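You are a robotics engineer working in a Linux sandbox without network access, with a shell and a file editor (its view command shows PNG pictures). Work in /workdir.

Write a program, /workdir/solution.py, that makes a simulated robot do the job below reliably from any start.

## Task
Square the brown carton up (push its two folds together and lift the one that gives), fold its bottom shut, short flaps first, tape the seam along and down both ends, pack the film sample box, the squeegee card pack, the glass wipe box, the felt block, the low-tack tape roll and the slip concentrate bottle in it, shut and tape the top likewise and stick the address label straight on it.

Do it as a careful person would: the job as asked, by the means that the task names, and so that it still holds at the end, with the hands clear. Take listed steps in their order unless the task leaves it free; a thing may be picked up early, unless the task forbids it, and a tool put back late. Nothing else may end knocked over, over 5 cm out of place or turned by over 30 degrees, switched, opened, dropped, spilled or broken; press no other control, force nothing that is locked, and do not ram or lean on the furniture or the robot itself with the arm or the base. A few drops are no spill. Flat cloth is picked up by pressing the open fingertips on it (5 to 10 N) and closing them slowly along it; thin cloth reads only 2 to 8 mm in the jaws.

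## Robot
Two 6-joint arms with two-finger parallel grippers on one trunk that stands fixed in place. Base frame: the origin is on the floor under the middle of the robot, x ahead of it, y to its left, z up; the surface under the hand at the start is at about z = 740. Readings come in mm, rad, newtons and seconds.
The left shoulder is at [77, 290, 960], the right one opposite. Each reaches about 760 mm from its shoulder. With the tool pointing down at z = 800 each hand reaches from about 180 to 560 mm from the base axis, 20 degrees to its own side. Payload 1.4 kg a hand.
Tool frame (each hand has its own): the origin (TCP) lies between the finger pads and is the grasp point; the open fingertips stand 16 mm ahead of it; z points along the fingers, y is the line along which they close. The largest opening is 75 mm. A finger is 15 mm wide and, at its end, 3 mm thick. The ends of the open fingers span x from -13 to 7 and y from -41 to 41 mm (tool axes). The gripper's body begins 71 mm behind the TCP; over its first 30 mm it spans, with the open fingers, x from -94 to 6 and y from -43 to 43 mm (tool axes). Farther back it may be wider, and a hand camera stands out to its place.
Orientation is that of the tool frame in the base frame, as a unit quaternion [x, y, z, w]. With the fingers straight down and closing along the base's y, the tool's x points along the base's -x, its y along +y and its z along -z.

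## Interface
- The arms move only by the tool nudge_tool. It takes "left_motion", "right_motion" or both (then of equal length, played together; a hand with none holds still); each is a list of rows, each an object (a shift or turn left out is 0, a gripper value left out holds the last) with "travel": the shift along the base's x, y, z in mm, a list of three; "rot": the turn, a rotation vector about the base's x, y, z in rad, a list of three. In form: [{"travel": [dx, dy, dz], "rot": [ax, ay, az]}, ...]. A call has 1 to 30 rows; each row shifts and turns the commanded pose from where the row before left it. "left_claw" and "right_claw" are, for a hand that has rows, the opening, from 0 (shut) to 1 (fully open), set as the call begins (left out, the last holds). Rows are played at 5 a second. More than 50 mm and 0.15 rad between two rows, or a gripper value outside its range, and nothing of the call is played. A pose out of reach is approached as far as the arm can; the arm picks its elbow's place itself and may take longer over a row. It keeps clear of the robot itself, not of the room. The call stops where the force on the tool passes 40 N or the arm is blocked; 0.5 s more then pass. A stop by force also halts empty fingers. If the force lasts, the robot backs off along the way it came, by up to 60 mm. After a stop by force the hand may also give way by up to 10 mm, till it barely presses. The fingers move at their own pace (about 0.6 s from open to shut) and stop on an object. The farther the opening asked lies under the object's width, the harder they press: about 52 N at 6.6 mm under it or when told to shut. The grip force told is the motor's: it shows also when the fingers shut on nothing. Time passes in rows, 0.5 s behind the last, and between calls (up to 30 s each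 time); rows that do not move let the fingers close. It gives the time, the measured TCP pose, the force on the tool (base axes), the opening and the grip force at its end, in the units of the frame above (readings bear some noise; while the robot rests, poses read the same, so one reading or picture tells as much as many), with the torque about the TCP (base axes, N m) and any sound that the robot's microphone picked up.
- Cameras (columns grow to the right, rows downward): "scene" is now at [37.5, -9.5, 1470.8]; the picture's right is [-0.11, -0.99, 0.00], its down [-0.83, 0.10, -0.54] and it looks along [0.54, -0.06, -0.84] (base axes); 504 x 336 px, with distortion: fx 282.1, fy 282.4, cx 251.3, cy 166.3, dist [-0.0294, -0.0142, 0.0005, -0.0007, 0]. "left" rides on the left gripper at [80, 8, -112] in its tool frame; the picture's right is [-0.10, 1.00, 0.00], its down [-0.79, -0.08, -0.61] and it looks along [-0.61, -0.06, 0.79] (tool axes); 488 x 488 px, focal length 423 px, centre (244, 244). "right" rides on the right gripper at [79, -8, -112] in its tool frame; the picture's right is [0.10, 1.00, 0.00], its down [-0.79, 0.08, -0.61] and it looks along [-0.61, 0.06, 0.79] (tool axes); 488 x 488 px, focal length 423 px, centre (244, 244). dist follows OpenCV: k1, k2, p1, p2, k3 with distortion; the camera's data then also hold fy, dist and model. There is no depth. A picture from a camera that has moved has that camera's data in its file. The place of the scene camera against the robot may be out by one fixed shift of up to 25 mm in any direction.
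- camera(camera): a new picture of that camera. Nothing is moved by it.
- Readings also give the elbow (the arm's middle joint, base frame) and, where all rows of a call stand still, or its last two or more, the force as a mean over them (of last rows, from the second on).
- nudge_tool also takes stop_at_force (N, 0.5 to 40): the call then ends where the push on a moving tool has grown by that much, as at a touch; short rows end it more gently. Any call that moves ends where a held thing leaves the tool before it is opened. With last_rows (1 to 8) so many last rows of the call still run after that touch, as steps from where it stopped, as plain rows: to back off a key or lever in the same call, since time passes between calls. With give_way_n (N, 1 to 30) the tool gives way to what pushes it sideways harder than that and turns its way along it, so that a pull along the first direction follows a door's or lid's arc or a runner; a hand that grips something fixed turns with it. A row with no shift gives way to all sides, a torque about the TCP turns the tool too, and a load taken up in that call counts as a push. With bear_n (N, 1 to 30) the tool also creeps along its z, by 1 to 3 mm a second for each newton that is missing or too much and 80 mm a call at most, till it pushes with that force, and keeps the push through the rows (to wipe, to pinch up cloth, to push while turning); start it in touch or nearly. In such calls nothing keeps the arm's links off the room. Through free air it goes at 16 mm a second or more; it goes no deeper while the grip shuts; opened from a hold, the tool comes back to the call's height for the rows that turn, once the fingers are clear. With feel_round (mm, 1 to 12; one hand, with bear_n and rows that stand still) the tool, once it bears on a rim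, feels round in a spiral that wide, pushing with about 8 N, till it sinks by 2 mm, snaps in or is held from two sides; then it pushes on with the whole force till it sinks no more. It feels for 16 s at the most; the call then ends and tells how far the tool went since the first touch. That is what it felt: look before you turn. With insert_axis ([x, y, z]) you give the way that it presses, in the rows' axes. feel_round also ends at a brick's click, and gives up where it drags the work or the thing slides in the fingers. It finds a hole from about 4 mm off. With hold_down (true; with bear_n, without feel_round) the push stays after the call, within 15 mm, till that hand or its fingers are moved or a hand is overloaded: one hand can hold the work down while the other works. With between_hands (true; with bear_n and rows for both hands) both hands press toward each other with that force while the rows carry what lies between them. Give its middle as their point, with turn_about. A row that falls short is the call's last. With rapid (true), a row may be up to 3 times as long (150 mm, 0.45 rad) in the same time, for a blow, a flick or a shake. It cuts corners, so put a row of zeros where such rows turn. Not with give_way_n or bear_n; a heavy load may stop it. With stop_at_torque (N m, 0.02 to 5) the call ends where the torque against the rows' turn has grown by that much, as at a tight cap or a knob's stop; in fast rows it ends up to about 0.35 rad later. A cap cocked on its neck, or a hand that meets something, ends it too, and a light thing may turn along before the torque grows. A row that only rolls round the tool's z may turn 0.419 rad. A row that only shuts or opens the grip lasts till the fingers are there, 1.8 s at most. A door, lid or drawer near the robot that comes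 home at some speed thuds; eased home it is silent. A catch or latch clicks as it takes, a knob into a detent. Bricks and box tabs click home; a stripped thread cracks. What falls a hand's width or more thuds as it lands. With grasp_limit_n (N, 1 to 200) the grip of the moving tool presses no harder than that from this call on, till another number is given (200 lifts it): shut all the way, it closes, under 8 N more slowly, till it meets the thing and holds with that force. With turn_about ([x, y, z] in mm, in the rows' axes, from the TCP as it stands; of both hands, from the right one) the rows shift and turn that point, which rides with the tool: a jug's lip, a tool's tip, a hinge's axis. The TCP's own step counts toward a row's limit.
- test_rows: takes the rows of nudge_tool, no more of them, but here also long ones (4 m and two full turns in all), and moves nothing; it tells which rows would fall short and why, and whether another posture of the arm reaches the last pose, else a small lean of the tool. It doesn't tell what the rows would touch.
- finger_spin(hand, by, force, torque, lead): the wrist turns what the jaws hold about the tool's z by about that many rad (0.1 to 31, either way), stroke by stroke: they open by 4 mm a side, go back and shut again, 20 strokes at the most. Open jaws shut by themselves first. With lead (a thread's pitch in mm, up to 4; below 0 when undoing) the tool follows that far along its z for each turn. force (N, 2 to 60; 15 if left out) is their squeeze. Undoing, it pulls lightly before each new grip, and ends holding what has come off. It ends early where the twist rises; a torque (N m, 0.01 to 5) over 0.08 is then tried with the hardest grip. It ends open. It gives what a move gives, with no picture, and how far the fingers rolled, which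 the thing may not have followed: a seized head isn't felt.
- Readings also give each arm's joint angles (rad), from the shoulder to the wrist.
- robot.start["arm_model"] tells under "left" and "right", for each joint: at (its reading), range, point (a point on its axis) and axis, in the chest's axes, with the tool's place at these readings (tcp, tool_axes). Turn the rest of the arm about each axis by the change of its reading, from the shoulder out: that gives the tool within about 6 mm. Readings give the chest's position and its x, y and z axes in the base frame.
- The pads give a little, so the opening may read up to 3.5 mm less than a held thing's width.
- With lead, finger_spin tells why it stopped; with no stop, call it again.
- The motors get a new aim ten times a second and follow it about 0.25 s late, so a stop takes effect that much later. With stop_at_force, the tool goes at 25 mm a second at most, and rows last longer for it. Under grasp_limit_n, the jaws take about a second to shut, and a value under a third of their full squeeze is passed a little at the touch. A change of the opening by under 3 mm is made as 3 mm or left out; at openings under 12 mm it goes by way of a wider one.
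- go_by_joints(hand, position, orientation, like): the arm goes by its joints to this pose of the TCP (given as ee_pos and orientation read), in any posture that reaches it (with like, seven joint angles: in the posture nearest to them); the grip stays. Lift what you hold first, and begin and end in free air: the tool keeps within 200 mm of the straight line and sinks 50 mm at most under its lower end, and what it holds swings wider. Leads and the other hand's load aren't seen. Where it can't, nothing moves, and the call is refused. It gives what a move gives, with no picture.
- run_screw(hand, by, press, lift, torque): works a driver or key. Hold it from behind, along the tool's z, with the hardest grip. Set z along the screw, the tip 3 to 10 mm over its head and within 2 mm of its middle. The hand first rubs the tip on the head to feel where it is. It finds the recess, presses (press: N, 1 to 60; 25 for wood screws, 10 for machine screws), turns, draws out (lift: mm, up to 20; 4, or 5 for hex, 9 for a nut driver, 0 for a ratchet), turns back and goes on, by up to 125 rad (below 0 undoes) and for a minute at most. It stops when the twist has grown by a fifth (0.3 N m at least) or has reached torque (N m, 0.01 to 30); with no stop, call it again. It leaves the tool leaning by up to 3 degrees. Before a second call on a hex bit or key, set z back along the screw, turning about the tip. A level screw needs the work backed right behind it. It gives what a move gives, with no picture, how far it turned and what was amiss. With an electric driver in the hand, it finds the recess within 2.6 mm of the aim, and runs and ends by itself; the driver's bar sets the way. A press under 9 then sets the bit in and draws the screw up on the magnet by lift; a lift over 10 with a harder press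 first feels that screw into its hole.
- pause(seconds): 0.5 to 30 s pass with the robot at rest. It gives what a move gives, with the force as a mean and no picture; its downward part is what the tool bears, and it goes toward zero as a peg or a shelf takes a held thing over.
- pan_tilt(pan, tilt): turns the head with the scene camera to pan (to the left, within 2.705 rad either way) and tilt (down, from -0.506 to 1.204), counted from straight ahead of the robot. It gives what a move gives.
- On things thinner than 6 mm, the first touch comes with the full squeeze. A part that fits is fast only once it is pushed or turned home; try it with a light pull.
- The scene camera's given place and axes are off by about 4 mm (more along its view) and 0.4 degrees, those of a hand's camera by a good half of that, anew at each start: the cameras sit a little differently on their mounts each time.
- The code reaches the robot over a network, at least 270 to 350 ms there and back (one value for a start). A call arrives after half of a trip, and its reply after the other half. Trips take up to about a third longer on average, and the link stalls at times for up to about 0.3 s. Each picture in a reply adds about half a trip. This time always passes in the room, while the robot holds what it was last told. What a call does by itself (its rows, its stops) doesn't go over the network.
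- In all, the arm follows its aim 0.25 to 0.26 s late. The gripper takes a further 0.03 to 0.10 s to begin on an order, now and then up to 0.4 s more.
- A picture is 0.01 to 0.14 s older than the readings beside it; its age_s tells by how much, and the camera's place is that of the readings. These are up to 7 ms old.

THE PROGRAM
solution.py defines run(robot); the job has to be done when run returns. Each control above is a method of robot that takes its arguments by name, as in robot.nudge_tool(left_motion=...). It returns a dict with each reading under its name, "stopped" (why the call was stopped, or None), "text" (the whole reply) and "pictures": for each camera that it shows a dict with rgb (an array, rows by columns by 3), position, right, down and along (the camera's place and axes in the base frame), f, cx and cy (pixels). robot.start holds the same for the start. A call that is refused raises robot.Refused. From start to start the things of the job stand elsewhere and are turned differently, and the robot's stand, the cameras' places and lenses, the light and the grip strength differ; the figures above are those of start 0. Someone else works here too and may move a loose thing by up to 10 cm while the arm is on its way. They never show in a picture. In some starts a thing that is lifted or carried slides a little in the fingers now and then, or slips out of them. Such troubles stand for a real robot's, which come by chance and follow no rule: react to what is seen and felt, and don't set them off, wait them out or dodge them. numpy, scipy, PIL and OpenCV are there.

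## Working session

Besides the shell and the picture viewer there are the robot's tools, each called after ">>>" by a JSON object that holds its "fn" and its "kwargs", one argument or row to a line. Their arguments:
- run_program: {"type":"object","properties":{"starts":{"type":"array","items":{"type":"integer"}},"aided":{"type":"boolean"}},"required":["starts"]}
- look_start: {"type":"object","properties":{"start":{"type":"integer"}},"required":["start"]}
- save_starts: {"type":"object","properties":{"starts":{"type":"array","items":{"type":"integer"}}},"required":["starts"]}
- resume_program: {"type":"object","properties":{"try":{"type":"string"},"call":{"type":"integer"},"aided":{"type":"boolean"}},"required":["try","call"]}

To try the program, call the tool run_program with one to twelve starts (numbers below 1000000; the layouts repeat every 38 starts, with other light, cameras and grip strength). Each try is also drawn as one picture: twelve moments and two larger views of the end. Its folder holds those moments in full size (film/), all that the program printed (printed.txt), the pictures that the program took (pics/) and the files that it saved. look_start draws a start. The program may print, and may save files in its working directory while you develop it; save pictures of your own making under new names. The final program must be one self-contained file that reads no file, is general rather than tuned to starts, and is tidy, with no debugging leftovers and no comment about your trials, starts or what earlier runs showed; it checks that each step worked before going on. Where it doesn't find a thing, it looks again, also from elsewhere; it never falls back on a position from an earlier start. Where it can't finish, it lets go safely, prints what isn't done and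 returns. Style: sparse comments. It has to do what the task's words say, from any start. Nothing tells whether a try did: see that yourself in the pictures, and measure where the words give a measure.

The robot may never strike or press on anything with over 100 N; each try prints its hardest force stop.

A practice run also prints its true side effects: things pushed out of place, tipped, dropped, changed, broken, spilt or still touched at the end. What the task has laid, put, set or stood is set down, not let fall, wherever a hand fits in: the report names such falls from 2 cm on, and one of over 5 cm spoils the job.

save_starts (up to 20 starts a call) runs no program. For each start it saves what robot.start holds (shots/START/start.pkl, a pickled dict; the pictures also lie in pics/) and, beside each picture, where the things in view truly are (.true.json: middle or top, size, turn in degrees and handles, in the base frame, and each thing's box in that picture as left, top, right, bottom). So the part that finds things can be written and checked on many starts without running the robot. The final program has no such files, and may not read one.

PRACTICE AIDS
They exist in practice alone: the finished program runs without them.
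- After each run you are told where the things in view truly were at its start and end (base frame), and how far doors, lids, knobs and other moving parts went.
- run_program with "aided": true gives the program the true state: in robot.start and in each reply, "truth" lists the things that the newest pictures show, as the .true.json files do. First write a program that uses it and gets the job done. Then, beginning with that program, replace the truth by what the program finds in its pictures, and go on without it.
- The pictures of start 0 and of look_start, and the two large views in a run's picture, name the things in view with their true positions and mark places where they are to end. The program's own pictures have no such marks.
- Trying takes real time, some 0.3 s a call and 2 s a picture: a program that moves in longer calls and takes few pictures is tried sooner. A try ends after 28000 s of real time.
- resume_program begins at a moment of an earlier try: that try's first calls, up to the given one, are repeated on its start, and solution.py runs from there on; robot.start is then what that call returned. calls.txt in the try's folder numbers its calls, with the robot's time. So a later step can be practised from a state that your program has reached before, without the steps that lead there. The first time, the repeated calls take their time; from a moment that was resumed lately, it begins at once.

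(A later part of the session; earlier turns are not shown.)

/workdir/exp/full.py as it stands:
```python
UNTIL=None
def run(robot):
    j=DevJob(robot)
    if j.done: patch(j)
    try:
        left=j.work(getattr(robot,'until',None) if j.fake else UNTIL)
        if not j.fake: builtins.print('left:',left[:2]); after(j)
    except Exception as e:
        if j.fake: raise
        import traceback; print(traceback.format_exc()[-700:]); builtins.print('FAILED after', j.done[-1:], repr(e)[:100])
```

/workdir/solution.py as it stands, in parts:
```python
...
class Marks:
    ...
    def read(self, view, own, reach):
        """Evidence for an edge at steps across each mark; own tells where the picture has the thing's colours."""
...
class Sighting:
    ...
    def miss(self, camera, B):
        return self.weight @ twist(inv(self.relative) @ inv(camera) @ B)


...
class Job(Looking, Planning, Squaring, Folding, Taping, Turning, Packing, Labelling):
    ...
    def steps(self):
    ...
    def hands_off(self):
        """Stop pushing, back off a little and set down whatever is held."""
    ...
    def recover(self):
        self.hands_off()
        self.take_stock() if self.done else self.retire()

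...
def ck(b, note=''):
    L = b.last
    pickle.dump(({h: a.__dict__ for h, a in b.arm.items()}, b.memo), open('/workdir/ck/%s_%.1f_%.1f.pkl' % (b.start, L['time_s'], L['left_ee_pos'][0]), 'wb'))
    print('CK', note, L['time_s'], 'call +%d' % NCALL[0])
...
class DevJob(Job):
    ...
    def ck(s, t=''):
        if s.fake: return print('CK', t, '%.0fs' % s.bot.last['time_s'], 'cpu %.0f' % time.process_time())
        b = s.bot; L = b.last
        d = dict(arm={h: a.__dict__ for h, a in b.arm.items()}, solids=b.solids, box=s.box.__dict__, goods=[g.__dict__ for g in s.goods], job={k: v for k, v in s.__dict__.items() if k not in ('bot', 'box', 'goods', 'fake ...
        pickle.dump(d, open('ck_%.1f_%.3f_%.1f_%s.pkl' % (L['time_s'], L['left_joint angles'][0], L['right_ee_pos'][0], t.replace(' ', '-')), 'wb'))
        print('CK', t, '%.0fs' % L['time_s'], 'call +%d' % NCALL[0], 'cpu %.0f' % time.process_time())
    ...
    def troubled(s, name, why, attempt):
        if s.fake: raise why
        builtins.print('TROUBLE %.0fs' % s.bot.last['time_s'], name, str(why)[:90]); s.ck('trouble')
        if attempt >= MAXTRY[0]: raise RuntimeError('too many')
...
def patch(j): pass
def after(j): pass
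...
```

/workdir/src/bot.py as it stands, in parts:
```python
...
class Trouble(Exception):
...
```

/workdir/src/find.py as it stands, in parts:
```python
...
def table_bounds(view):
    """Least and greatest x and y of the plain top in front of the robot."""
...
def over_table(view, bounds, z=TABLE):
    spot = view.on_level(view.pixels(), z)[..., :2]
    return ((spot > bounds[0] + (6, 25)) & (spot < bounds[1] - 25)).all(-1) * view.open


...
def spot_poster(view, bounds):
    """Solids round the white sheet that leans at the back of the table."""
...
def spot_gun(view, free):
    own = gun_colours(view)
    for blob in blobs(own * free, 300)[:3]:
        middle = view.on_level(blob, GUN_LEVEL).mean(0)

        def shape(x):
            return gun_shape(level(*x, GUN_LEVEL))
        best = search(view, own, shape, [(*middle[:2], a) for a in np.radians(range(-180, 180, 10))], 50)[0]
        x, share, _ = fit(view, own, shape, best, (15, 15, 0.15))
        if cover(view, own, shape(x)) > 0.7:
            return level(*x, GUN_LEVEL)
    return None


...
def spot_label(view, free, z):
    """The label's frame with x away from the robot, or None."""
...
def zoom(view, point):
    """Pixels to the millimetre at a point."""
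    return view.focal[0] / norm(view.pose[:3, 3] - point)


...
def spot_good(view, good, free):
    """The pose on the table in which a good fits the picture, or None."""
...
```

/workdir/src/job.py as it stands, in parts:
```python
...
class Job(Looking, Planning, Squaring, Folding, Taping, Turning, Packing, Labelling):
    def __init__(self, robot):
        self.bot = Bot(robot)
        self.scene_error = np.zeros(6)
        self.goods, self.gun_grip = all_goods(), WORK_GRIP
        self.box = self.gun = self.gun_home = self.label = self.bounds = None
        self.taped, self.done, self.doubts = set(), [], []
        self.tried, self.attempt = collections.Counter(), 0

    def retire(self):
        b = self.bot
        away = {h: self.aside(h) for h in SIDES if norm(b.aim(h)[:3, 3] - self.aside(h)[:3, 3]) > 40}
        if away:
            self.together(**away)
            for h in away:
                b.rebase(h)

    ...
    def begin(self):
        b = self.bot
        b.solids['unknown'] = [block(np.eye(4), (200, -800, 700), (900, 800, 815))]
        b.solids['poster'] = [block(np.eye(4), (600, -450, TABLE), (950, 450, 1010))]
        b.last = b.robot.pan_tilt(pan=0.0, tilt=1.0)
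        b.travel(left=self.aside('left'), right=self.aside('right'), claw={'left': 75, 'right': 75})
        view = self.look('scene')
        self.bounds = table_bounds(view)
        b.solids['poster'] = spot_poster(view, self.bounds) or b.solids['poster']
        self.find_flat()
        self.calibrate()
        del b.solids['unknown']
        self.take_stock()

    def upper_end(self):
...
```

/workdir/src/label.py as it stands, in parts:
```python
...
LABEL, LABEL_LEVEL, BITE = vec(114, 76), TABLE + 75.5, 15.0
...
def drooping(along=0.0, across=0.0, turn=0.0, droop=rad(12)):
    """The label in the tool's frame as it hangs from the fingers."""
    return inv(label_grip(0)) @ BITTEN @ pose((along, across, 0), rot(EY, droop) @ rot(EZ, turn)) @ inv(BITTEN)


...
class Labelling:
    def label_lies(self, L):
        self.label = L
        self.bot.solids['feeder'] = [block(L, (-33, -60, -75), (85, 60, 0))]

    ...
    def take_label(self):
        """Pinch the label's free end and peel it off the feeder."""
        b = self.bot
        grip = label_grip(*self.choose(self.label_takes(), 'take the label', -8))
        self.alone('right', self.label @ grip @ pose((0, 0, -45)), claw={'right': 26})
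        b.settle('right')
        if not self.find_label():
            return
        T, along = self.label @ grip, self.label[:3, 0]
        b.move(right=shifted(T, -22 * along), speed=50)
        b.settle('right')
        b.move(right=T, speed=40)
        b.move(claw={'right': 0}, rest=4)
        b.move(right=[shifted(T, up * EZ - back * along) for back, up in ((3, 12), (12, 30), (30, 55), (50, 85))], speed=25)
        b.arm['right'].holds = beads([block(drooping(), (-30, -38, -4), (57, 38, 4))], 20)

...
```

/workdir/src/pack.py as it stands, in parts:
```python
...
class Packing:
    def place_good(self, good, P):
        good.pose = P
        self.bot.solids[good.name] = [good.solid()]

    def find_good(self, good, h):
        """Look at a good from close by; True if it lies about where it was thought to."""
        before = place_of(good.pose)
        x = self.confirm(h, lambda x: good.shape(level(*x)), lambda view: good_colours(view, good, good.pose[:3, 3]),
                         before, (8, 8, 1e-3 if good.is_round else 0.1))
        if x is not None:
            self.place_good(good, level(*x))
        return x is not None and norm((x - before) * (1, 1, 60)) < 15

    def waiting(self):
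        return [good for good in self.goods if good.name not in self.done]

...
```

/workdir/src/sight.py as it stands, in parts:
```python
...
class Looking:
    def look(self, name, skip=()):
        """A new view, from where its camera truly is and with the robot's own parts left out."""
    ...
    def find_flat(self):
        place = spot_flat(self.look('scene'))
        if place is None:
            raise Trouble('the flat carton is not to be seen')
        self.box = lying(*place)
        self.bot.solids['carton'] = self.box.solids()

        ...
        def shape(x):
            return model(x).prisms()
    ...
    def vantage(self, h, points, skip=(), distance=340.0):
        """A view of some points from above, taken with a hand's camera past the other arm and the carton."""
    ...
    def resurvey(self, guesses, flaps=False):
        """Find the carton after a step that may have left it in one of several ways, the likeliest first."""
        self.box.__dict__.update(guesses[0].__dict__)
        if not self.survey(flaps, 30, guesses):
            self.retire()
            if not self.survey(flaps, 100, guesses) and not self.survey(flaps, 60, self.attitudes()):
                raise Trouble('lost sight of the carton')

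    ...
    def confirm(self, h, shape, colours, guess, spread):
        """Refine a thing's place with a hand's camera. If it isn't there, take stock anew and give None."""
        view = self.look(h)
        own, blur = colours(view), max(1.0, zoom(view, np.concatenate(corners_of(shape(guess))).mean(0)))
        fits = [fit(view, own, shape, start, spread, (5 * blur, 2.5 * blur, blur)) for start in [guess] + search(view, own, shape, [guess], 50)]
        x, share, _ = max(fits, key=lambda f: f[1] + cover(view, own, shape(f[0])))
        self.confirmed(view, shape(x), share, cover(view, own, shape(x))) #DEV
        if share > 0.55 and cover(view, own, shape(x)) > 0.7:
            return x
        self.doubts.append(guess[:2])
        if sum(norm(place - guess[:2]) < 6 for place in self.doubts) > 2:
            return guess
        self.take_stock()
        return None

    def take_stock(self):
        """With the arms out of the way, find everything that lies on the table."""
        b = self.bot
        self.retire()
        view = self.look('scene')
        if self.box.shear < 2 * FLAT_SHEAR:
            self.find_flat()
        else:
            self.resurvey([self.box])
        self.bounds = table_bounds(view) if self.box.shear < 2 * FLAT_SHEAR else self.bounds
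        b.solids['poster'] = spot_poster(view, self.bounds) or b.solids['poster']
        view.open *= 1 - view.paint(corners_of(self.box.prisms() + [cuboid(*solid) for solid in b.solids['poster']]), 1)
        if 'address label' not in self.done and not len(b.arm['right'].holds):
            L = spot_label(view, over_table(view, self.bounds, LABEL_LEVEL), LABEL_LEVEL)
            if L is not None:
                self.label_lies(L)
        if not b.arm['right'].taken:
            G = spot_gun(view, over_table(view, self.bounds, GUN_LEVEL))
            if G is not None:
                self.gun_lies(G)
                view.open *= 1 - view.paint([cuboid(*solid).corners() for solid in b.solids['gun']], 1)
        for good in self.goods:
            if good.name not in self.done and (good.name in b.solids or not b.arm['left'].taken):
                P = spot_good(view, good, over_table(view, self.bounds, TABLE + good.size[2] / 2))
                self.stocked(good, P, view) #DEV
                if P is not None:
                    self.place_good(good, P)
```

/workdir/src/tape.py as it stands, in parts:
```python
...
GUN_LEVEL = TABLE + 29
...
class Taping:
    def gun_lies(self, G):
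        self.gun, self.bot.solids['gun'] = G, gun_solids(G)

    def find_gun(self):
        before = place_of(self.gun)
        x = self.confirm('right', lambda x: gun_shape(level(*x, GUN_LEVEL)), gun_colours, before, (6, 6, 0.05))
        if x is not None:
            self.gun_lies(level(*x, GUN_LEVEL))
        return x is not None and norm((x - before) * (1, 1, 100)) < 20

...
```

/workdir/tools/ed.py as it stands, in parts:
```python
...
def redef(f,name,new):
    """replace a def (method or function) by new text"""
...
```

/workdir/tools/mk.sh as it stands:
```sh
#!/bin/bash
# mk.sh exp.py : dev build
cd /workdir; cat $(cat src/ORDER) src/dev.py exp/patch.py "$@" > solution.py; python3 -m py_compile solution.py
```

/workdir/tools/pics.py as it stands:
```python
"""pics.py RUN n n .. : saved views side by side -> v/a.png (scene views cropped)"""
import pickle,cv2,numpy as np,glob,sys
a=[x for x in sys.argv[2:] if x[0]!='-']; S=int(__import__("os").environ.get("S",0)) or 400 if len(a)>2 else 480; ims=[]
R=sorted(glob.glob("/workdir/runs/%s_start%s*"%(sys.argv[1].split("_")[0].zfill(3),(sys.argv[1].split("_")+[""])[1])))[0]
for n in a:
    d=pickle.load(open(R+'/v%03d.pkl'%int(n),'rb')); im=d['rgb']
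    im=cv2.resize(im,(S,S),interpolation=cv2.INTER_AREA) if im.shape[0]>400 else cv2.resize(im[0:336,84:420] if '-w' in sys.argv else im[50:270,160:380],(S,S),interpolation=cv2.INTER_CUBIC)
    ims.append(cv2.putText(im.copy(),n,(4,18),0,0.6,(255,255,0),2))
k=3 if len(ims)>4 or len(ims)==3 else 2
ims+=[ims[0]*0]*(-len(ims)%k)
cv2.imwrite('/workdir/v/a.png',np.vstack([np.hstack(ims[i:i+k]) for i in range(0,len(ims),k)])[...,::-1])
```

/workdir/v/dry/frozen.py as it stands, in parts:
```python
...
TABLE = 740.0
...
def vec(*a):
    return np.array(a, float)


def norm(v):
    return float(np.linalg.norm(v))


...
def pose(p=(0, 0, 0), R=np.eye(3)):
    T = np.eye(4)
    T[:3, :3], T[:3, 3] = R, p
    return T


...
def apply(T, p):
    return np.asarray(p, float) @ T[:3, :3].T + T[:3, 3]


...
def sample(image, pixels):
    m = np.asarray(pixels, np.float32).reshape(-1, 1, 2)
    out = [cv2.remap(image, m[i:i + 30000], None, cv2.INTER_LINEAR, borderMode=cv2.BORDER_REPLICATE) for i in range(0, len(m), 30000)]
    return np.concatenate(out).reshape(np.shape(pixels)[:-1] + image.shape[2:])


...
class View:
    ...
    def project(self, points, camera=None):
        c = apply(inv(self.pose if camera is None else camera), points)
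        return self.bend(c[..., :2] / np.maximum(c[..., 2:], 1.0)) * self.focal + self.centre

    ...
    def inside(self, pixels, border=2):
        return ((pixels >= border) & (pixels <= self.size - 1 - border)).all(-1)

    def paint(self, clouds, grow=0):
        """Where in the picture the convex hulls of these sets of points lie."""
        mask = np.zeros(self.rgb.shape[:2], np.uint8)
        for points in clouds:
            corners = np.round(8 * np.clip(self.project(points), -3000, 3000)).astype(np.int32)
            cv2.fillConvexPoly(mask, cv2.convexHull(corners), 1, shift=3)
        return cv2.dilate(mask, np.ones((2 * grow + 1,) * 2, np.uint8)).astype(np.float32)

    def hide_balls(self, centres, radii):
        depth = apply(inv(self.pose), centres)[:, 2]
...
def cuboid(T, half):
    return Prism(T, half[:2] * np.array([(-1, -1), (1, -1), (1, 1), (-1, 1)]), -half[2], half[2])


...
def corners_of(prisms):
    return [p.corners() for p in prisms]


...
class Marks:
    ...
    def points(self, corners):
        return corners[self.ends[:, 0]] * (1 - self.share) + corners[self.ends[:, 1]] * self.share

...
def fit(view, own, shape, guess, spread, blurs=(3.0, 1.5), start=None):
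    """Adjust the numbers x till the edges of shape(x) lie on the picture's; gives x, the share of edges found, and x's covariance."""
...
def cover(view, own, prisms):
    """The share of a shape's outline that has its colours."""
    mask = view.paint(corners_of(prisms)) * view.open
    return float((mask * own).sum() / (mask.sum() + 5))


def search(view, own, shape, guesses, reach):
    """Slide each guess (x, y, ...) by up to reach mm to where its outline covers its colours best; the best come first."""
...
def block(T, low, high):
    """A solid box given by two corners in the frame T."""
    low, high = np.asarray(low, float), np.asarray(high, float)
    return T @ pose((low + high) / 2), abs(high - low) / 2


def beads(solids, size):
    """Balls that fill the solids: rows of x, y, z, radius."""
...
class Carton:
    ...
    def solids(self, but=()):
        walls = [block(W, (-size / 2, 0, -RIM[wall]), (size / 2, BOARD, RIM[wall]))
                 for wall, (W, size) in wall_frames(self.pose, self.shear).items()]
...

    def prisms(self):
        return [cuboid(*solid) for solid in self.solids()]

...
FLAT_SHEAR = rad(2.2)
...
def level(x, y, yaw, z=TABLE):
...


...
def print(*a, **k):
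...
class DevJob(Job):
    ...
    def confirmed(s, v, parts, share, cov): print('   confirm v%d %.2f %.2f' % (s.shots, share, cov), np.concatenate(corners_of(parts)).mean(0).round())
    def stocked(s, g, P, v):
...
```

```bash
cd /workdir && tools/e <<'E'
redef('sight','confirm','''
def confirm(self, h, name, shape, colours, guess, spread):
    """Refine a thing's place with a hand's camera. If it isn't there, look for it elsewhere and give None."""
    view = self.look(h)
    own, blur = colours(view), max(1.0, zoom(view, np.concatenate(corners_of(shape(guess))).mean(0)))
    fits = [fit(view, own, shape, start, spread, (5 * blur, 2.5 * blur, blur)) for start in [guess] + search(view, own, shape, [guess], 50)]
    x, share, _ = max(fits, key=lambda f: f[1] + cover(view, own, shape(f[0])))
    self.confirmed(view, shape(x), share, cover(view, own, shape(x))) #DEV
    if share > 0.55 and cover(view, own, shape(x)) > 0.7:
        return x
    doubts = sum(norm(place - guess[:2]) < 7 for place in self.doubts)
    self.doubts.append(guess[:2])
    if doubts == 2:
        return guess
    if name in self.take_stock() or doubts:
        self.seek(name, guess[:2])
    return None
''')
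redef('sight','take_stock','''
def take_stock(self):
    """With the arms out of the way, find everything that lies on the table; gives the names of the things not seen."""
    b = self.bot
    self.retire()
    view = self.look('scene')
    if self.box.shear < 2 * FLAT_SHEAR:
        self.find_flat()
        self.bounds = table_bounds(view)
    else:
        self.resurvey([self.box])
    b.solids['poster'] = spot_poster(view, self.bounds) or b.solids['poster']
    names = ['label'] * (not len(b.arm['right'].holds) and not self.peeled) + ['gun'] * (not b.arm['right'].taken)
    return self.spot(view, names + [good.name for good in self.waiting() if good.name in b.solids or not b.arm['left'].taken])

def spot(self, view, names):
    """Find loose things in a view; gives the names of those that it does not show."""
    b, found = self.bot, {}
    view.open *= 1 - view.paint(corners_of(self.box.prisms() + [cuboid(*solid) for solid in b.solids['poster']]), 1)
    if 'label' in names:
        found['label'] = spot_label(view, over_table(view, self.bounds, LABEL_LEVEL), LABEL_LEVEL)
        if found['label'] is not None:
            self.label_lies(found['label'])
    if 'gun' in names:
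        found['gun'] = spot_gun(view, over_table(view, self.bounds, GUN_LEVEL))
        if found['gun'] is not None:
            self.gun_lies(found['gun'])
    view.open *= 1 - view.paint([cuboid(*solid).corners() for solid in b.solids.get('gun', [])], 1)
    for good in self.goods:
        if good.name in names:
            found[good.name] = spot_good(view, good, over_table(view, self.bounds, TABLE + good.size[2] / 2))
            self.stocked(good, found[good.name], view) #DEV
            if found[good.name] is not None:
                self.place_good(good, found[good.name])
    return [name for name in names if found[name] is None]

def seek(self, name, near):
    """Look for a thing with the hands' cameras, all over the table if need be."""
    grid = [vec(self.bounds[0, 0] + x, y) for x in (110, 330) for y in range(-500, 501, 200)]
    for place in [near] + sorted(grid, key=lambda place: norm(place - near)):
        h = 'left' if place[1] > -60 else 'right'
        with contextlib.suppress(Trouble):
            self.retire()
            print('   seek', name, place) #DEV
            if not self.spot(self.vantage(h, [vec(*place, TABLE + 20)], distance=400), [name]):
                return
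    raise Trouble('the %s is nowhere to be seen' % name)
''')
sub('tape',"self.confirm('right', lambda","self.confirm('right', 'gun', lambda")
sub('label',"self.confirm('right', lambda","self.confirm('right', 'label', lambda")
sub('pack',"self.confirm(h, lambda","self.confirm(h, good.name, lambda")
sub('find',"""        if cover(view, own, shape(x)) > 0.7:
            return level(*x, GUN_LEVEL)""","""        handle = view.project(apply(level(*x, GUN_LEVEL), [(along, -19, 10) for along in range(-125, -50, 10)]))
        if cover(view, own, shape(x)) > 0.7 and (sample(own * view.open, handle) * view.inside(handle)).mean() > 0.6:
            return level(*x, GUN_LEVEL)""")
sub('cam',"""        for points in clouds:
            corners = np.round(8 * np.clip(self.project(points), -3000, 3000)).astype(np.int32)
            cv2.fillConvexPoly(mask, cv2.convexHull(corners), 1, shift=3)
""","""        for points in clouds:
            ahead = points[(points - self.pose[:3, 3]) @ self.pose[:3, 2] > -25]
            if len(ahead):
                corners = np.round(8 * np.clip(self.project(ahead), -3000, 3000)).astype(np.int32)
                cv2.fillConvexPoly(mask, cv2.convexHull(corners), 1, shift=3)
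""")
sub('job',"""        del b.solids['unknown']
        self.take_stock()
""","""        for name in self.take_stock():
            self.seek(name, vec(450, -400 if name in ('gun', 'label') else 250))
        del b.solids['unknown']
""")
sub('job',"self.taped, self.done, self.doubts = set(), [], []","self.taped, self.done, self.doubts, self.peeled = set(), [], [], False")
sub('label',"""        b.arm['right'].holds = beads([block(drooping(), (-30, -38, -4), (57, 38, 4))], 20)""","""        b.arm['right'].holds = beads([block(drooping(), (-30, -38, -4), (57, 38, 4))], 20)""")
E
grep -n "peeled" src/*.py | cut -c1-80; sed -n '/def seek/,$p' src/sight.py | tail -8
```

```text
src/job.py:11:        self.taped, self.done, self.doubts, self.peeled = set(), [
src/sight.py:283:        names = ['label'] * (not len(b.arm['right'].holds) and 
        for place in [near] + sorted(grid, key=lambda place: norm(place - near)):
            h = 'left' if place[1] > -60 else 'right'
            with contextlib.suppress(Trouble):
                self.retire()
                print('   seek', name, place) #DEV
                if not self.spot(self.vantage(h, [vec(*place, TABLE + 20)], distance=400), [name]):
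                    return
        raise Trouble('the %s is nowhere to be seen' % name)
```

```bash
cd /workdir && tools/e <<'E'
sub('job',"self.taped, self.done, self.doubts, self.peeled = set(), [], [], False","self.taped, self.done, self.doubts = set(), [], []")
sub('sight',"(not len(b.arm['right'].holds) and not self.peeled)","(not len(b.arm['right'].holds))")
sub('sight',"if doubts == 2:","if doubts % 3 == 2:")
E
tools/mk.sh exp/full.py; cat tools/dry.py | head -90; cat tools/dryall.sh
```

```text
"""dry.py LAYOUT|CKFILE : run solution.py against a kinematic fake with perfect sight"""
import sys,glob,os
exec(compile(open(os.environ.get('SOL','/workdir/solution.py')).read(),os.environ.get('SOL','/workdir/solution.py'),'exec'))
def layout(s):
    T={}
    for c in ('left','right','scene'): T.update({x['name']:x for x in json.load(open('/workdir/shots/%d/pics/000_%s.true.json'%(s,c)))['things']})
    if 'brown carton' not in T:
        i=T.get('brown carton inside')
        if i: a=rad(i['yaw']); c=vec(*i['top'][:2])+45*vec(-math.sin(a),math.cos(a))
        else:
            i=T['brown carton back wall']; a=heading_of(i['axis'])+math.pi/2; c=vec(*i['centre'][:2])-150*vec(math.cos(a),math.sin(a))
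        T['brown carton']=dict(centre=[*c,742],yaw=deg(wrap(a)))
    c=T['brown carton']['centre']
    T.setdefault('red tape gun',dict(centre=[c[0]+24,c[1]-431,769],yaw=0)); T.setdefault('address label',dict(centre=[c[0]+185,c[1]-320,815],yaw=-90))
    for g in all_goods(): T.setdefault(g.name,dict(centre=[c[0]+60,520,750],yaw=0))
    return T
class Fake:
    fake=True; Refused=RuntimeError
    def __init__(s,arg): s.start=pickle.load(open('/workdir/shots/15/start.pkl','rb')); s.t=0; s.n=0; s.arg=arg; s.claw={}; s.w=0; s.firm=False
    def setup(s,j):
        s.b=b=j.bot; s.j=j; s.held={}; s.was={}
        def survey(*a,**k): j.box.__dict__.update(j.box.settled().__dict__); j.mind_carton(); return True
        def confirm(h,shape,colours,x,spread): return np.array(x,float)
        j.look=lambda *a: None; j.held_label=lambda: j.vantage('left',apply(b.aim('right')@drooping(),[(x,y,0) for x in (0,57) for y in (-38,38)]),['load']) or setattr(s,'stuck',1) or np.eye(4); j.laid_label=lambda: j.retire() or (j.seam('top')@pose((0,29,0)) if getattr(s,'stuck',0) else None); j.survey=survey; j.confirm=confirm; j.take_stock=j.retire; j.find_flat=survey; j.tape_shown=lambda end: j.retire() or (1.0,50); j.begin=j.retire
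        if not s.arg.isdigit(): j.restore(s.arg); b.last=s.reply(0); return
        T=layout(int(s.arg)); W=pickle.load(open('/workdir/v/fixed.pkl','rb'))[int(s.arg)]
        c=T['brown carton']; j.box=lying(*place_of(level(*c['centre'][:2],rad(c['yaw']))@pose((75,0,0)))); survey()
        px=(W['poster'][0][0]@pose(-W['poster'][0][1]*(1,0,1)))[0,3] if W['poster'] else 690; py=c['centre'][1]+20
        j.bounds=np.array([(max(185,px-462),-700),(px+270,py+590)]); b.solids['poster']=[block(level(px,py,0)@pose(R=rot(EY,0.52)),(0,-217,0),(124,217,334))]
        c=T['red tape gun']; j.gun_lies(level(*c['centre'][:2],rad(c['yaw']),GUN_LEVEL))
        c=T['address label']; j.label_lies(level(*c['centre'][:2],rad(c['yaw']+90),LABEL_LEVEL))
        for g in j.goods: c=T[g.name]; j.place_good(g,level(*c['centre'][:2],rad(c['yaw'])))
    def reply(s,dt):
        s.t+=dt; s.n+=1; s.b.heard+='rip'; r={**s.start,'time_s':s.t,'stopped':None,'text':''}
        for h,a in s.b.arm.items():
            T=arm_points(h,a.joints(a.aim)[0])[4]; r[h+'_ee_pos']=T[:3,3]; r[h+'_orientation']=Rotation.from_matrix(T[:3,:3]).as_quat(); r[h+'_width']=s.width(h,a)
        return r
    def width(s,h,a):
        w=s.claw.get(h,a.opening); j=s.j; p=a.aim[:3,3]
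        if w>0: s.held.pop(h,None); s.was[h]=round(w); return w
        if h not in s.held:
            near=[(distances(p[None],[g.solid()])[0]+(0 if s.firm else 99),g.size[1]-1.5) for g in j.goods]+[(distances(p[None],gun_solids(j.gun))[0],21.8),(distances(p[None],j.box.solids())[0]-(22 if s.was.get(h)==60 else 3),3.0)]
            d,x=min(near); s.held[h]=x if d<8 else 0
        return s.held[h]
    def nudge_tool(s,**k):
        s.claw.update({h:75*k[h+'_claw'] for h in SIDES if h+'_claw' in k}); s.firm=k.get('grasp_limit_n',25 if s.firm else 200)<200
        return s.reply(0.9+0.2*len(k.get('left_motion') or k['right_motion']))
    def pause(s,seconds): return s.reply(seconds)
    def pan_tilt(s,**k): return s.reply(1)
if __name__=='__main__':
  for a in sys.argv[1:]:
    F=Fake(a); t=time.time(); print('==',a)
    try: F.until=os.environ.get('U'); run(F)
    except Trouble as e: print('TROUBLE',e,'after',F.j.done[-1:])
    print('dry: %d calls, %.0f s sim, %.1f s cpu'%(F.n,F.t,time.time()-t))
#!/bin/bash
# dryall.sh layouts... : dry runs from a frozen copy, two at a time, into v/dry/N.txt
mkdir -p /workdir/v/dry; cp /workdir/solution.py /workdir/v/dry/frozen.py
export OMP_NUM_THREADS=1 OPENBLAS_NUM_THREADS=1 SOL=/workdir/v/dry/frozen.py
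printf '%s\n' "$@" | xargs -P ${P:-2} -I{} sh -c 'python3 /workdir/tools/dry.py {} > /workdir/v/dry/{}.txt 2>&1'
```

```bash
cd /workdir && tools/e <<'E'
redef('job','work','''
def work(self):
    """Do the steps in turn, each in several attempts if need be; gives the names of those not done."""
    for name, step in self.steps():
        if name in self.done: continue #DEV
        for self.attempt in range(6):
            try:
                if self.attempt:
                    self.recover()
                step()
            except Exception as why:
                print('%s: %s' % (name, why))
                self.troubled(name, why, self.attempt) #DEV
            else:
                self.done.append(name)
                self.tried.clear()
                self.ck(name) #DEV
                break
        if name not in self.done:
            with contextlib.suppress(Exception):
                self.hands_off()
                self.retire()
            break
        if name == self.until: break #DEV
    return [name for name, _ in self.steps() if name not in self.done]
''')
sub('dev',"""        builtins.print('TROUBLE %.0fs'""","""        if not isinstance(why, Trouble): import traceback; print(traceback.format_exc()[-900:])
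        builtins.print('TROUBLE %.0fs'""")
E
cat > exp/full.py <<'E'
UNTIL=None
def run(robot):
    j=DevJob(robot); j.until=getattr(robot,'until',None) if j.fake else UNTIL
    if j.done: patch(j)
    try:
        left=j.work()
        if not j.fake: builtins.print('left:',left[:2]); after(j)
    except Exception as e:
        if j.fake: raise
        builtins.print('FAILED after', j.done[-1:], repr(e)[:100])
E
cat > src/main.py <<'E'


def run(robot):
    left = Job(robot).work()
    print('Not done: ' + '; '.join(left) if left else 'The carton is packed, taped and labelled.')
E
cat > tools/final.sh <<'E'
#!/bin/bash
# builds the self-contained program
cd /workdir; for f in $(cat src/ORDER) main; do cat src/$f.py; done | grep -v '#DEV' > solution.py
python3 -m pyflakes solution.py 2>/dev/null; python3 -c "import ast;ast.parse(open('/workdir/solution.py').read())"; wc -l solution.py
E
chmod +x tools/final.sh; cat tools/mk.sh; sed -i "s/def confirm(h,shape,colours,x,spread)/def confirm(h,name,shape,colours,x,spread)/; s/j.take_stock=j.retire;/j.take_stock=lambda: j.retire() or [];/" tools/dry.py; tools/final.sh; tools/mk.sh exp/full.py; time U='fold and tape the top' python3 tools/dry.py runs/071_start47/ck_*fold-and-tape-the-bottom* | grep -v "^CK" | cut -c1-170 | head -30
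```

```text
#!/bin/bash
# mk.sh exp.py : dev build
cd /workdir; cat $(cat src/ORDER) src/dev.py exp/patch.py "$@" > solution.py; python3 -m py_compile solution.py
5 solution.py
== runs/071_start47/ck_605.4_-0.826_215.0_fold-and-tape-the-bottom.pkl
   clasps [(18, [0.0, -0.71, 0.71], 45), (11, [0.29, -0.79, 0.54], 45)]
   clasps [(18, [0.0, -0.71, 0.71], 45), (5, [0.0, 0.9, 0.44], 35)]
   choose lay the carton down [10.7]
   choose stand the carton up [17.1, 'left', 25, 30, 0]
   choose put the squeegee card pack down [21.9]
   choose put the film sample box down [20.0]
   clasps [(-1, [0.0, -0.64, 0.77], 55), (11, [0.59, -0.59, 0.54], 45)]
   clasps [(5, [0.0, -0.82, 0.57], 35), (12, [0.55, 0.55, 0.63], 55)]
   clasps [(16, [0.25, -0.68, 0.69], 65), (18, [0.0, -0.71, 0.71], 45)]
   choose move the carton [21.8]
   choose fold a short top flap [0.5, 'right', 0, 200, 30]
   choose set the right top flap [5.1, 'right', -20]
   choose fold a short top flap [9.7, 'right', 0, 160, -30]
   choose fold the long top flaps [5.4, -15, 20, -60, 20, -20, 45, -90]
   choose fold the long top flaps [-0.5, -70, 160, 90, 85, 0, 45, -90]
   choose fold the long top flaps [0.3, -70, 160, 90]
  miss [ 0.  0. -0.]
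  miss [ 0.  0. -0.]
  miss [ 0.  0. -0.]
  miss [ 0.  0. -0.]
  miss [ 0.  0. -0.]
  miss [ 0.  0. -0.]
  miss [-0. -0.  0.]
  miss [-0. -0.  0.]
  miss [-0. -0.  0.]
  miss [-0. -0.  0.]
  miss [-0. -0.  0.]
  miss [ 0. -0.  0.]
   choose hold the carton [23.9, 0, 120, 55, 120]cat: src/src/geom.py.py: No such file or directory
cat: src/src/cam.py.py: No such file or directory
cat: src/src/see.py.py: No such file or directory
cat: src/src/room.py.py: No such file or directory
cat: src/src/bot.py.py: No such file or directory
cat: src/src/shapes.py.py: No such file or directory
cat: src/src/fold.py.py: No such file or directory
cat: src/src/square.py.py: No such file or directory
cat: src/src/tape.py.py: No such file or directory
cat: src/src/turn.py.py: No such file or directory
cat: src/src/pack.py.py: No such file or directory
cat: src/src/label.py.py: No such file or directory
cat: src/src/find.py.py: No such file or directory
cat: src/src/sight.py.py: No such file or directory
cat: src/src/plan.py.py: No such file or directory
cat: src/src/job.py.py: No such file or directory

real	0m19.175s
user	0m19.217s
sys	0m0.109s
```

```bash
cd /workdir && sed -i 's#for f in $(cat src/ORDER) main; do cat src/$f.py; done#cat $(cat src/ORDER) src/main.py#' tools/final.sh && tools/final.sh; tools/e <<'E'
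sub('tape',"print('  miss', miss.round()) #DEV","if abs(miss).max() > 9: print('  miss', miss.round()) #DEV")
E
tools/mk.sh exp/full.py
```

```text
2906 solution.py
```

>>> {"fn": "resume_program", "kwargs": {
  "try": "071_start42",
  "call": 704,
  "aided": true
}}

```text
start 42: the program ran to its end; ended at 1826 s after 168 calls; force stops 0; side effects: none; picture: runs/074_start42/film.png
truly, at the start (base frame, mm): film sample box middle [682.0, 218.0, 758.0], turned 11.0 degrees; brown carton inside top [446.0, -83.0, 818.0], turned -112.0 degrees; squeegee card pack middle [639.0, 43.0, 749.0], turned -116.0 degrees; glass wipe box middle [459.0, 336.0, 754.0], turned 40.0 degrees; felt block middle [412.0, 164.0, 752.0], turned 161.0 degrees; low-tack tape roll middle [530.0, 143.0, 749.0], turned 161.0 degrees; slip concentrate bottle middle [583.0, 304.0, 775.0], turned 172.0 degrees; address label middle [630.0, -385.0, 815.0], turned -90.0 degrees; brown carton back bottom flap middle [349.0, -206.0, 751.0], turned to 0.0 degrees (shut 90.0, open 0.0); brown carton front bottom flap middle [405.0, -67.0, 742.0], turned to 0.0 degrees (shut 90.0, open 0.0); brown carton left bottom flap middle [422.0, -35.0, 748.0], turned to 0.0 degrees (shut 90.0, open 0.0); brown carton back wall middle [431.0, -239.0, 751.0], turned to 178.0 degrees (shut 90.0, open 0.0); brown carton left wall middle [501.0, -67.0, 748.0], turned to 2.0 degrees (shut 90.0, open 0.0); brown carton back top flap middle [514.0, -272.0, 751.0], turned to 0.0 degrees (shut 90.0, open 0.0); brown carton front top flap middle [570.0, -133.0, 742.0], turned to 0.0 degrees (shut 90.0, open 0.0); brown carton left top flap middle [579.0, -99.0, 748.0], turned to 0.0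 degrees (shut 90.0, open 0.0)
truly, at the end (base frame, mm): brown carton middle [470.0, -24.0, 792.0], turned -40.0 degrees; address label middle [404.0, -92.0, 845.0], turned -133.0 degrees; red tape gun middle [470.0, -494.0, 769.0], turned 2.0 degrees; brown carton back wall middle [374.0, -144.0, 792.0], turned to 91.5 degrees (shut 90.0, open 0.0); brown carton back top flap middle [399.0, -115.0, 843.0], turned to 90.2 degrees (shut 90.0, open 0.0)
truly, parts that move: brown carton back bottom flap turns from 90 (shut) to 0 (open) degrees: 0 at the start, 0 to 90.2 on the way, 90 at the end; brown carton front bottom flap turns from 90 (shut) to 0 (open) degrees: 0 at the start, 0 to 90.3 on the way, 90 at the end; brown carton left bottom flap turns from 90 (shut) to 0 (open) degrees: 0 at the start, 0 to 90 on the way, 89.7 at the end; brown carton back wall turns from 90 (shut) to 0 (open) degrees: 178 at the start, 91.5 to 178 on the way, 91.5 at the end; brown carton left wall turns from 90 (shut) to 0 (open) degrees: 2 at the start, 2 to 88.9 on the way, 88.5 at the end; brown carton back top flap turns from 90 (shut) to 0 (open) degrees: 0 at the start, 0 to 90.3 on the way, 90.2 at the end; brown carton front top flap turns from 90 (shut) to 0 (open) degrees: 0 at the start, -15.7 to 90.3 on the way, 90.2 at the end; brown carton left top flap turns from 90 (shut) to 0 (open) degrees: 0 at the start, -0.7 to 112.2 on the way, 89.9 at the end
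left: []
```

```bash
cd /workdir && sed 's/Bb[0-9]*//; s/Fb[0-9]*//; s/Lb[0-9]*//; s/Rb[0-9]*//; s/sh8[0-9] *//' runs/074_start42/log.txt | grep -v "heard: rip$\|heard: rip, rip$" | cut -c1-125 | tail -62
```

```text
   seam held 1569s box 422,-84,792 yaw-40 Bt90 Ft90 Lt90 | l e-9,7,3 F-5,5,24 r e4,2,5 F0,1,-1 
survey v6 1569s 0.90 0.98 39 at 422,-85,794 y-40 | err [-1  0  2] r[0 0 0] sh1 Ft90/90 Bt90/90 Lt90/90 Rt90/?
   gun held v7 w 21.8
CK held 1569s call +35 cpu 7
  roll (-125.5, -51.0) [-127.    1.  -50.] F [ 1. -0. -3.] box 422,-84,792 yaw-40
   INHAND [1578.4] red tape [ 51. -16.  -8.] -> [ 52. -19. -11.] w21.8
  roll (-125.5, -51.0) [-126.   -2.  -48.] F [-5. -2. -2.] box 422,-84,792 yaw-40
  roll (-125.5, -30) [-126.   -1.  -31.] F [-5. -1. -1.] box 422,-84,792 yaw-40
  roll (-125.5, -9) [-126.    1.  -11.] F [-4. -0. -3.] box 422,-84,792 yaw-40
  roll (-125.5, -9) [-127.   -1.   -9.] F [ 1. -1. -2.] box 422,-84,792 yaw-40
  roll (-103, 15) [-103.   -1.   15.] F [ 1. -0. -1.] box 422,-84,792 yaw-40
  roll (-102, 12) [-104.   -0.   10.] F [ 0. -0.  2.] box 422,-84,792 yaw-40
  miss [-10.  -2.  -1.]
  roll (-85, 12) [-85.  -1.  10.] F [-0. -1.  4.] box 422,-84,792 yaw-40
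  roll (-45, 12) [-45.  -1.  11.] F [-1. -1.  5.] box 422,-84,792 yaw-40
   INHAND [1600.9] red tape [ 52. -19. -11.] -> [ 54. -17.  -9.] w21.8
  roll (8, 12) [ 9.  0. 12.] F [-1. -1.  8.] box 422,-84,792 yaw-40
   >> [1614.3] heard: rip, rip, rip
  roll (60, 12) [61. -1. 12.] F [-1.  1.  7.] box 422,-84,792 yaw-40
  miss [-9.  2. -0.]
  roll (102, 12) [101.  -0.  12.] F [-2. -2.  3.] box 422,-84,792 yaw-40
   choose hold the carton [24.3, 0, 120, 35, 120]
CK side 1629s call +62 cpu 7
   INHAND [1631.8] red tape [ 54. -17.  -9.] -> [ 51. -19.  -7.] w21.8
  roll (103, 12) [102.   1.  14.] F [-1. -2. -2.] box 422,-84,792 yaw-40
  roll (127.5, -10) [125.   0. -10.] F [-3. -4. -3.] box 422,-84,792 yaw-40
  roll (125.5, -10) [123.  -2.  -8.] F [ 2. -3. -3.] box 422,-84,792 yaw-40
   INHAND [1641.7] red tape [ 51. -19.  -7.] -> [ 53. -17.  -9.] w21.8
  roll (125.5, -33) [121.  -0. -34.] F [ 1. -6. -5.] box 422,-83,792 yaw-40
  roll (125.5, -51.0) [121.  -2. -51.] F [ 2. -5. -3.] box 422,-83,792 yaw-40
CK down 1646s call +72 cpu 8
   >> [1647.5] heard: snap, rip, snap
  roll (128.7, -51.0) [125.  -1. -52.] F [ 1. -3. -4.] box 422,-83,792 yaw-40
  roll (150.5, -51.0) [149.  -2. -48.] F [-1. -2. -2.] box 422,-83,792 yaw-40
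   INHAND [1664.1] red tape [ 53. -17.  -9.] -> [ 53. -19.  -6.] w21.8
   INHAND [1675.8] red tape [ 53. -19.  -6.] -> [ 53. -16.  -7.] w21.8
survey v8 1688s 0.96 0.99 78 at 423,-85,794 y-40 Ft90/? Bt90/90 Lt90/? Rt90/?
   tape shown v8 True 1.0 79
CK fold and tape the top 1688s call +88 cpu 9
   confirm v9 0.85 0.97 [ 446. -533.  769.]
   gun gripped w21.8 1701s nobox  | l e-1,-2,8 F-1,-1,6 r e-2,0,-1 F0,1,4 
   confirm v10 0.87 0.98 [ 486. -489.  769.]
CK put the tape gun back 1713s call +106 cpu 9
   rebase right [5.3 2.7 2.1]
survey v11 1717s 0.95 0.99 79 at 423,-85,794 y-40 
   choose label the carton [18.0]
   choose take the label [25.0, 30]
   confirm v13 0.94 0.98 [ 629. -386.  816.]
   choose lay the label [19.3]
   choose look from close by [19.7, 1477]
   held label v14 [12.3 -8.8  2.8 13.8] 0.6970795685871586 0.9166539311408997
survey v14 1751s 0.58 0.86 12 at 425,-83,794 y-40 | err [2 2 2] r[ 0  0 -1] sh1
survey v15 1757s 0.88 0.98 29 at 423,-85,794 y-39 | err [0 0 2] r[0 0 1] sh1
  !! margin right -0.07 [1.12, 0.95, 1.04, 1.61, 2.52, 0.58]
  !! margin right -0.07 [1.12, 0.95, 1.04, 1.61, 2.52, 0.58]
   >> [1777.8] 
survey v16 1780s 0.95 0.79 80 at 422,-85,794 y-40 | err [ 0 -1  2] r[0 0 0] sh1
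   choose press the label on [24.0, 'right', 0, 10]
survey v18 1785s 0.93 0.77 64 at 422,-85,794 y-40 | err [-1 -1  2] r[ 0  0 -1] sh1
   label at [ 9.3 18.3  0. ] 3.007869447599613
CK address label 1822s call +167 cpu 15
CK clear the hands 1825s call +168 cpu 15
```

View /workdir/runs/074_start42/film.png

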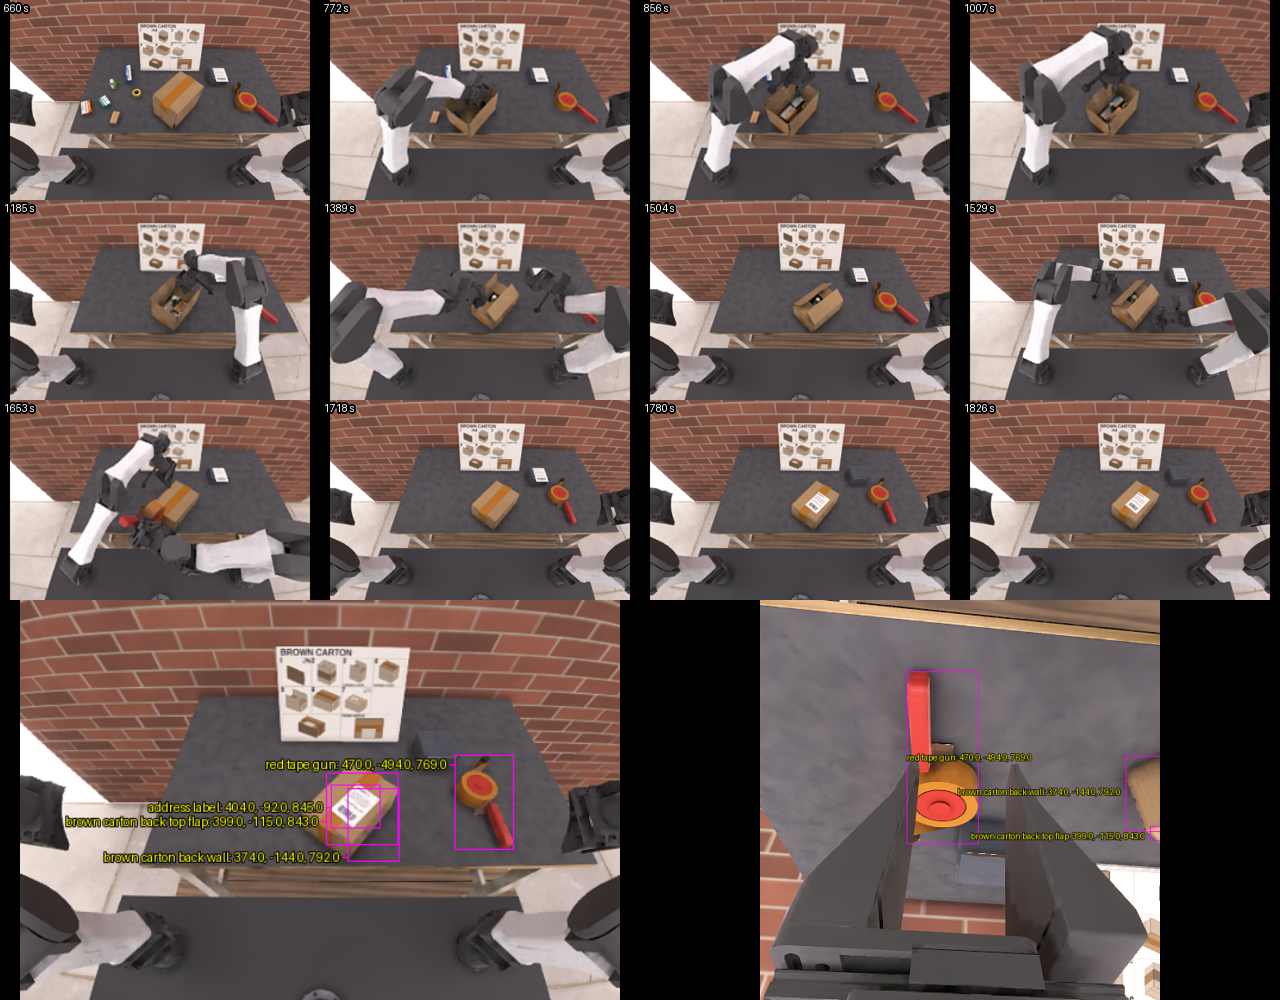

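```bash
cd /workdir && python3 tools/pics.py 074_42 13 14 -w
```

```text
(no output)
```

View /workdir/v/a.png

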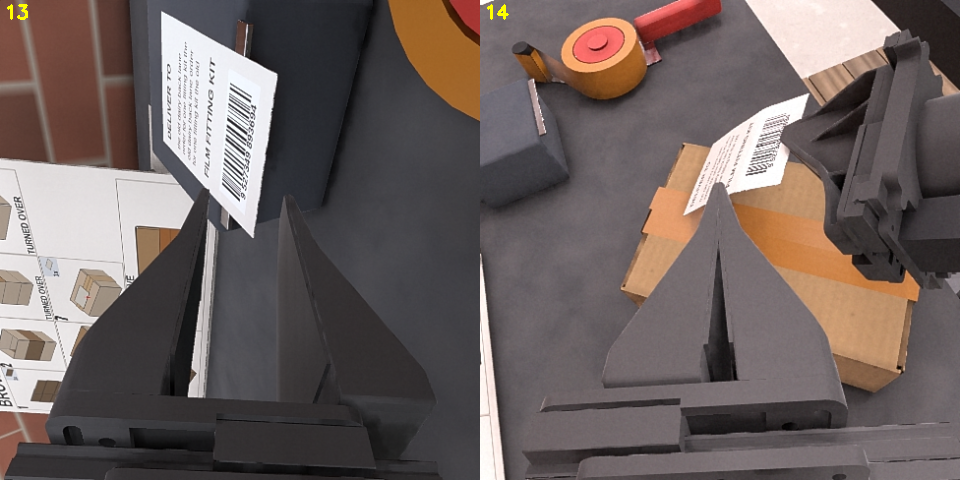

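```bash
cd /workdir && cat tools/vv.py | head -30; grep -l "held label" runs/*/log.txt | xargs grep -H "held label" | cut -c1-120; sed -n '/^def fit/,/^def search/p' src/see.py; sed -n '/^def peering/,/^$/p' src/sight.py
```

```text
"""vv.py RUN n n n [-t] [-m] : crops of saved views round the carton -> v/a.png (t: true box overlay, m: mask)"""
import sys,glob,os
exec(open('/workdir/tools/lib.py').read())
def loadv(run,n):
    d=pickle.load(open(glob.glob('/workdir/runs/%03d_*'%int(run))[0]+'/v%03d.pkl'%int(n),'rb')) if str(run).isdigit() else pickle.load(open('%s/v%03d.pkl'%(run,int(n)),'rb'))
    P=d['pose']; v=View(dict(rgb=d['rgb'],right=P[:3,0],along=P[:3,2],position=P[:3,3],f=d['focal'][0],fy=d['focal'][1],cx=d['centre'][0],cy=d['centre'][1],dist=d['dist']))
    v.open=np.unpackbits(d['open'])[:v.open.size].reshape(v.open.shape).astype(np.float32); v.d=d
    v.box=None
    if d['box']: v.box=Carton(None,0); v.box.__dict__.update(d['box'])
    B,th=box_true({'truth':list(d['truth'].values())}); v.true=None
    if B is not None:
        v.true=Carton(d['gauge']@B,th); v.known=[]
        if v.box: v.true.flaps.update(v.box.flaps)
        for k in v.true.flaps:
            x=d['truth'].get('brown carton %s %s flap'%k)
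            if x: v.true.flaps[k]=rad(x['now']); v.known.append(k)
    return v
def edges(parts):
    out=[]
    for p in parts:
        c=p.corners()
        out+=[(c[a],c[b]) for a,b,_,_ in p.edges()] if isinstance(p,Prism) else [tuple(c)]
    return out
def crop(v,centre,s,half=70,parts=(),mask=False,gamma=0.8):
    im=cv2.resize((255*(v.rgb/255)**gamma).astype(np.uint8),None,fx=s,fy=s,interpolation=cv2.INTER_CUBIC)
    if mask:
        m=cv2.resize(v.open,None,fx=s,fy=s,interpolation=cv2.INTER_NEAREST)<0.5; im[m]=(im[m]*0.6+(0,0,80)).astype(np.uint8)
    for p,col in parts: draw(v,edges(p),s,col,im)
    if centre is None: return im
    c=(v.project(centre)*s).astype(int); h=int(half*s); im=np.pad(im,((2*h,2*h),(2*h,2*h),(0,0)))
runs/064_start15/log.txt:   held label v7 [0. 0. 0. 0.] 0.0 0.0 0.0
runs/065_start15/log.txt:   held label v6 [ 0.6 -2.5 -2.3  9.4] 0.8005074039521809 (5111.07666015625, 0.9757804870605469
runs/068_start15/log.txt:   held label v8 [ 2.4 -0.6 -2.5  9.4] 0.7897535445693495 (5400.419921875, 0.9744477868080139)
runs/074_start42/log.txt:   held label v14 [12.3 -8.8  2.8 13.8] 0.6970795685871586 0.9166539311408997
def fit(view, own, shape, guess, spread, blurs=(3.0, 1.5), start=None):
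    """Adjust the numbers x till the edges of shape(x) lie on the picture's; gives x, the share of edges found, and x's covariance."""
    x, spread, share, normal = np.array(guess if start is None else start, float), np.asarray(spread, float), 0.0, None
    for blur in blurs:
        marks = Marks(view, shape(x))
        if len(marks.kind) < 8:
            return x, 0.0, np.diag(spread ** 2)
        marks.read(view, own, 3.5 * blur)
        offsets, J = slopes(lambda y: marks.offsets(view.project(marks.points(np.concatenate(corners_of(shape(y)))))), x, 1e-3 * spread)
        for width in blur * vec(1.3, 1.3, 1, 1, 0.8, 0.8, 0.7):
            target, sure, clear = marks.match(offsets, width)
            weight = sure * np.where(marks.kind == INNER, 0.5, 1.0) / (0.5 + 0.4 * width) ** 2
            normal = (J.T * weight) @ J + np.diag(spread ** -2)
            change = np.linalg.solve(normal, (J.T * weight) @ (target - offsets) + (guess - x) / spread ** 2)
            x, offsets = x + change, offsets + J @ change
        outer = (marks.kind == OUTLINE) * clear
        share = float((np.minimum(sure / 0.75, 1) * outer).sum() / (outer.sum() + 3))
    return x, share, np.linalg.inv(normal)


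def support(view, own, parts):
    """How many more of a shape's edges the picture shows than not."""
    marks = Marks(view, parts, 3.0)
    marks.read(view, own, 3)
    _, sure, clear = marks.match(np.zeros(len(marks.kind)), 1.3)
    return float(((sure - np.where(marks.kind == OUTLINE, 0.45, 0.25)) * clear).sum())


def cover(view, own, prisms):
    """The share of a shape's outline that has its colours."""
    mask = view.paint(corners_of(prisms)) * view.open
    return float((mask * own).sum() / (mask.sum() + 5))


def search(view, own, shape, guesses, reach):
def peering(h, target, R, distance):
    """The tool pose with axes R from which the hand's camera sees a target above the fingers."""
    mount = camera_mount(h)
    return pointed(target, R, mount[:3, 3] + distance * unit(mount[:3, :3] @ (0, -0.2, 1)))
```

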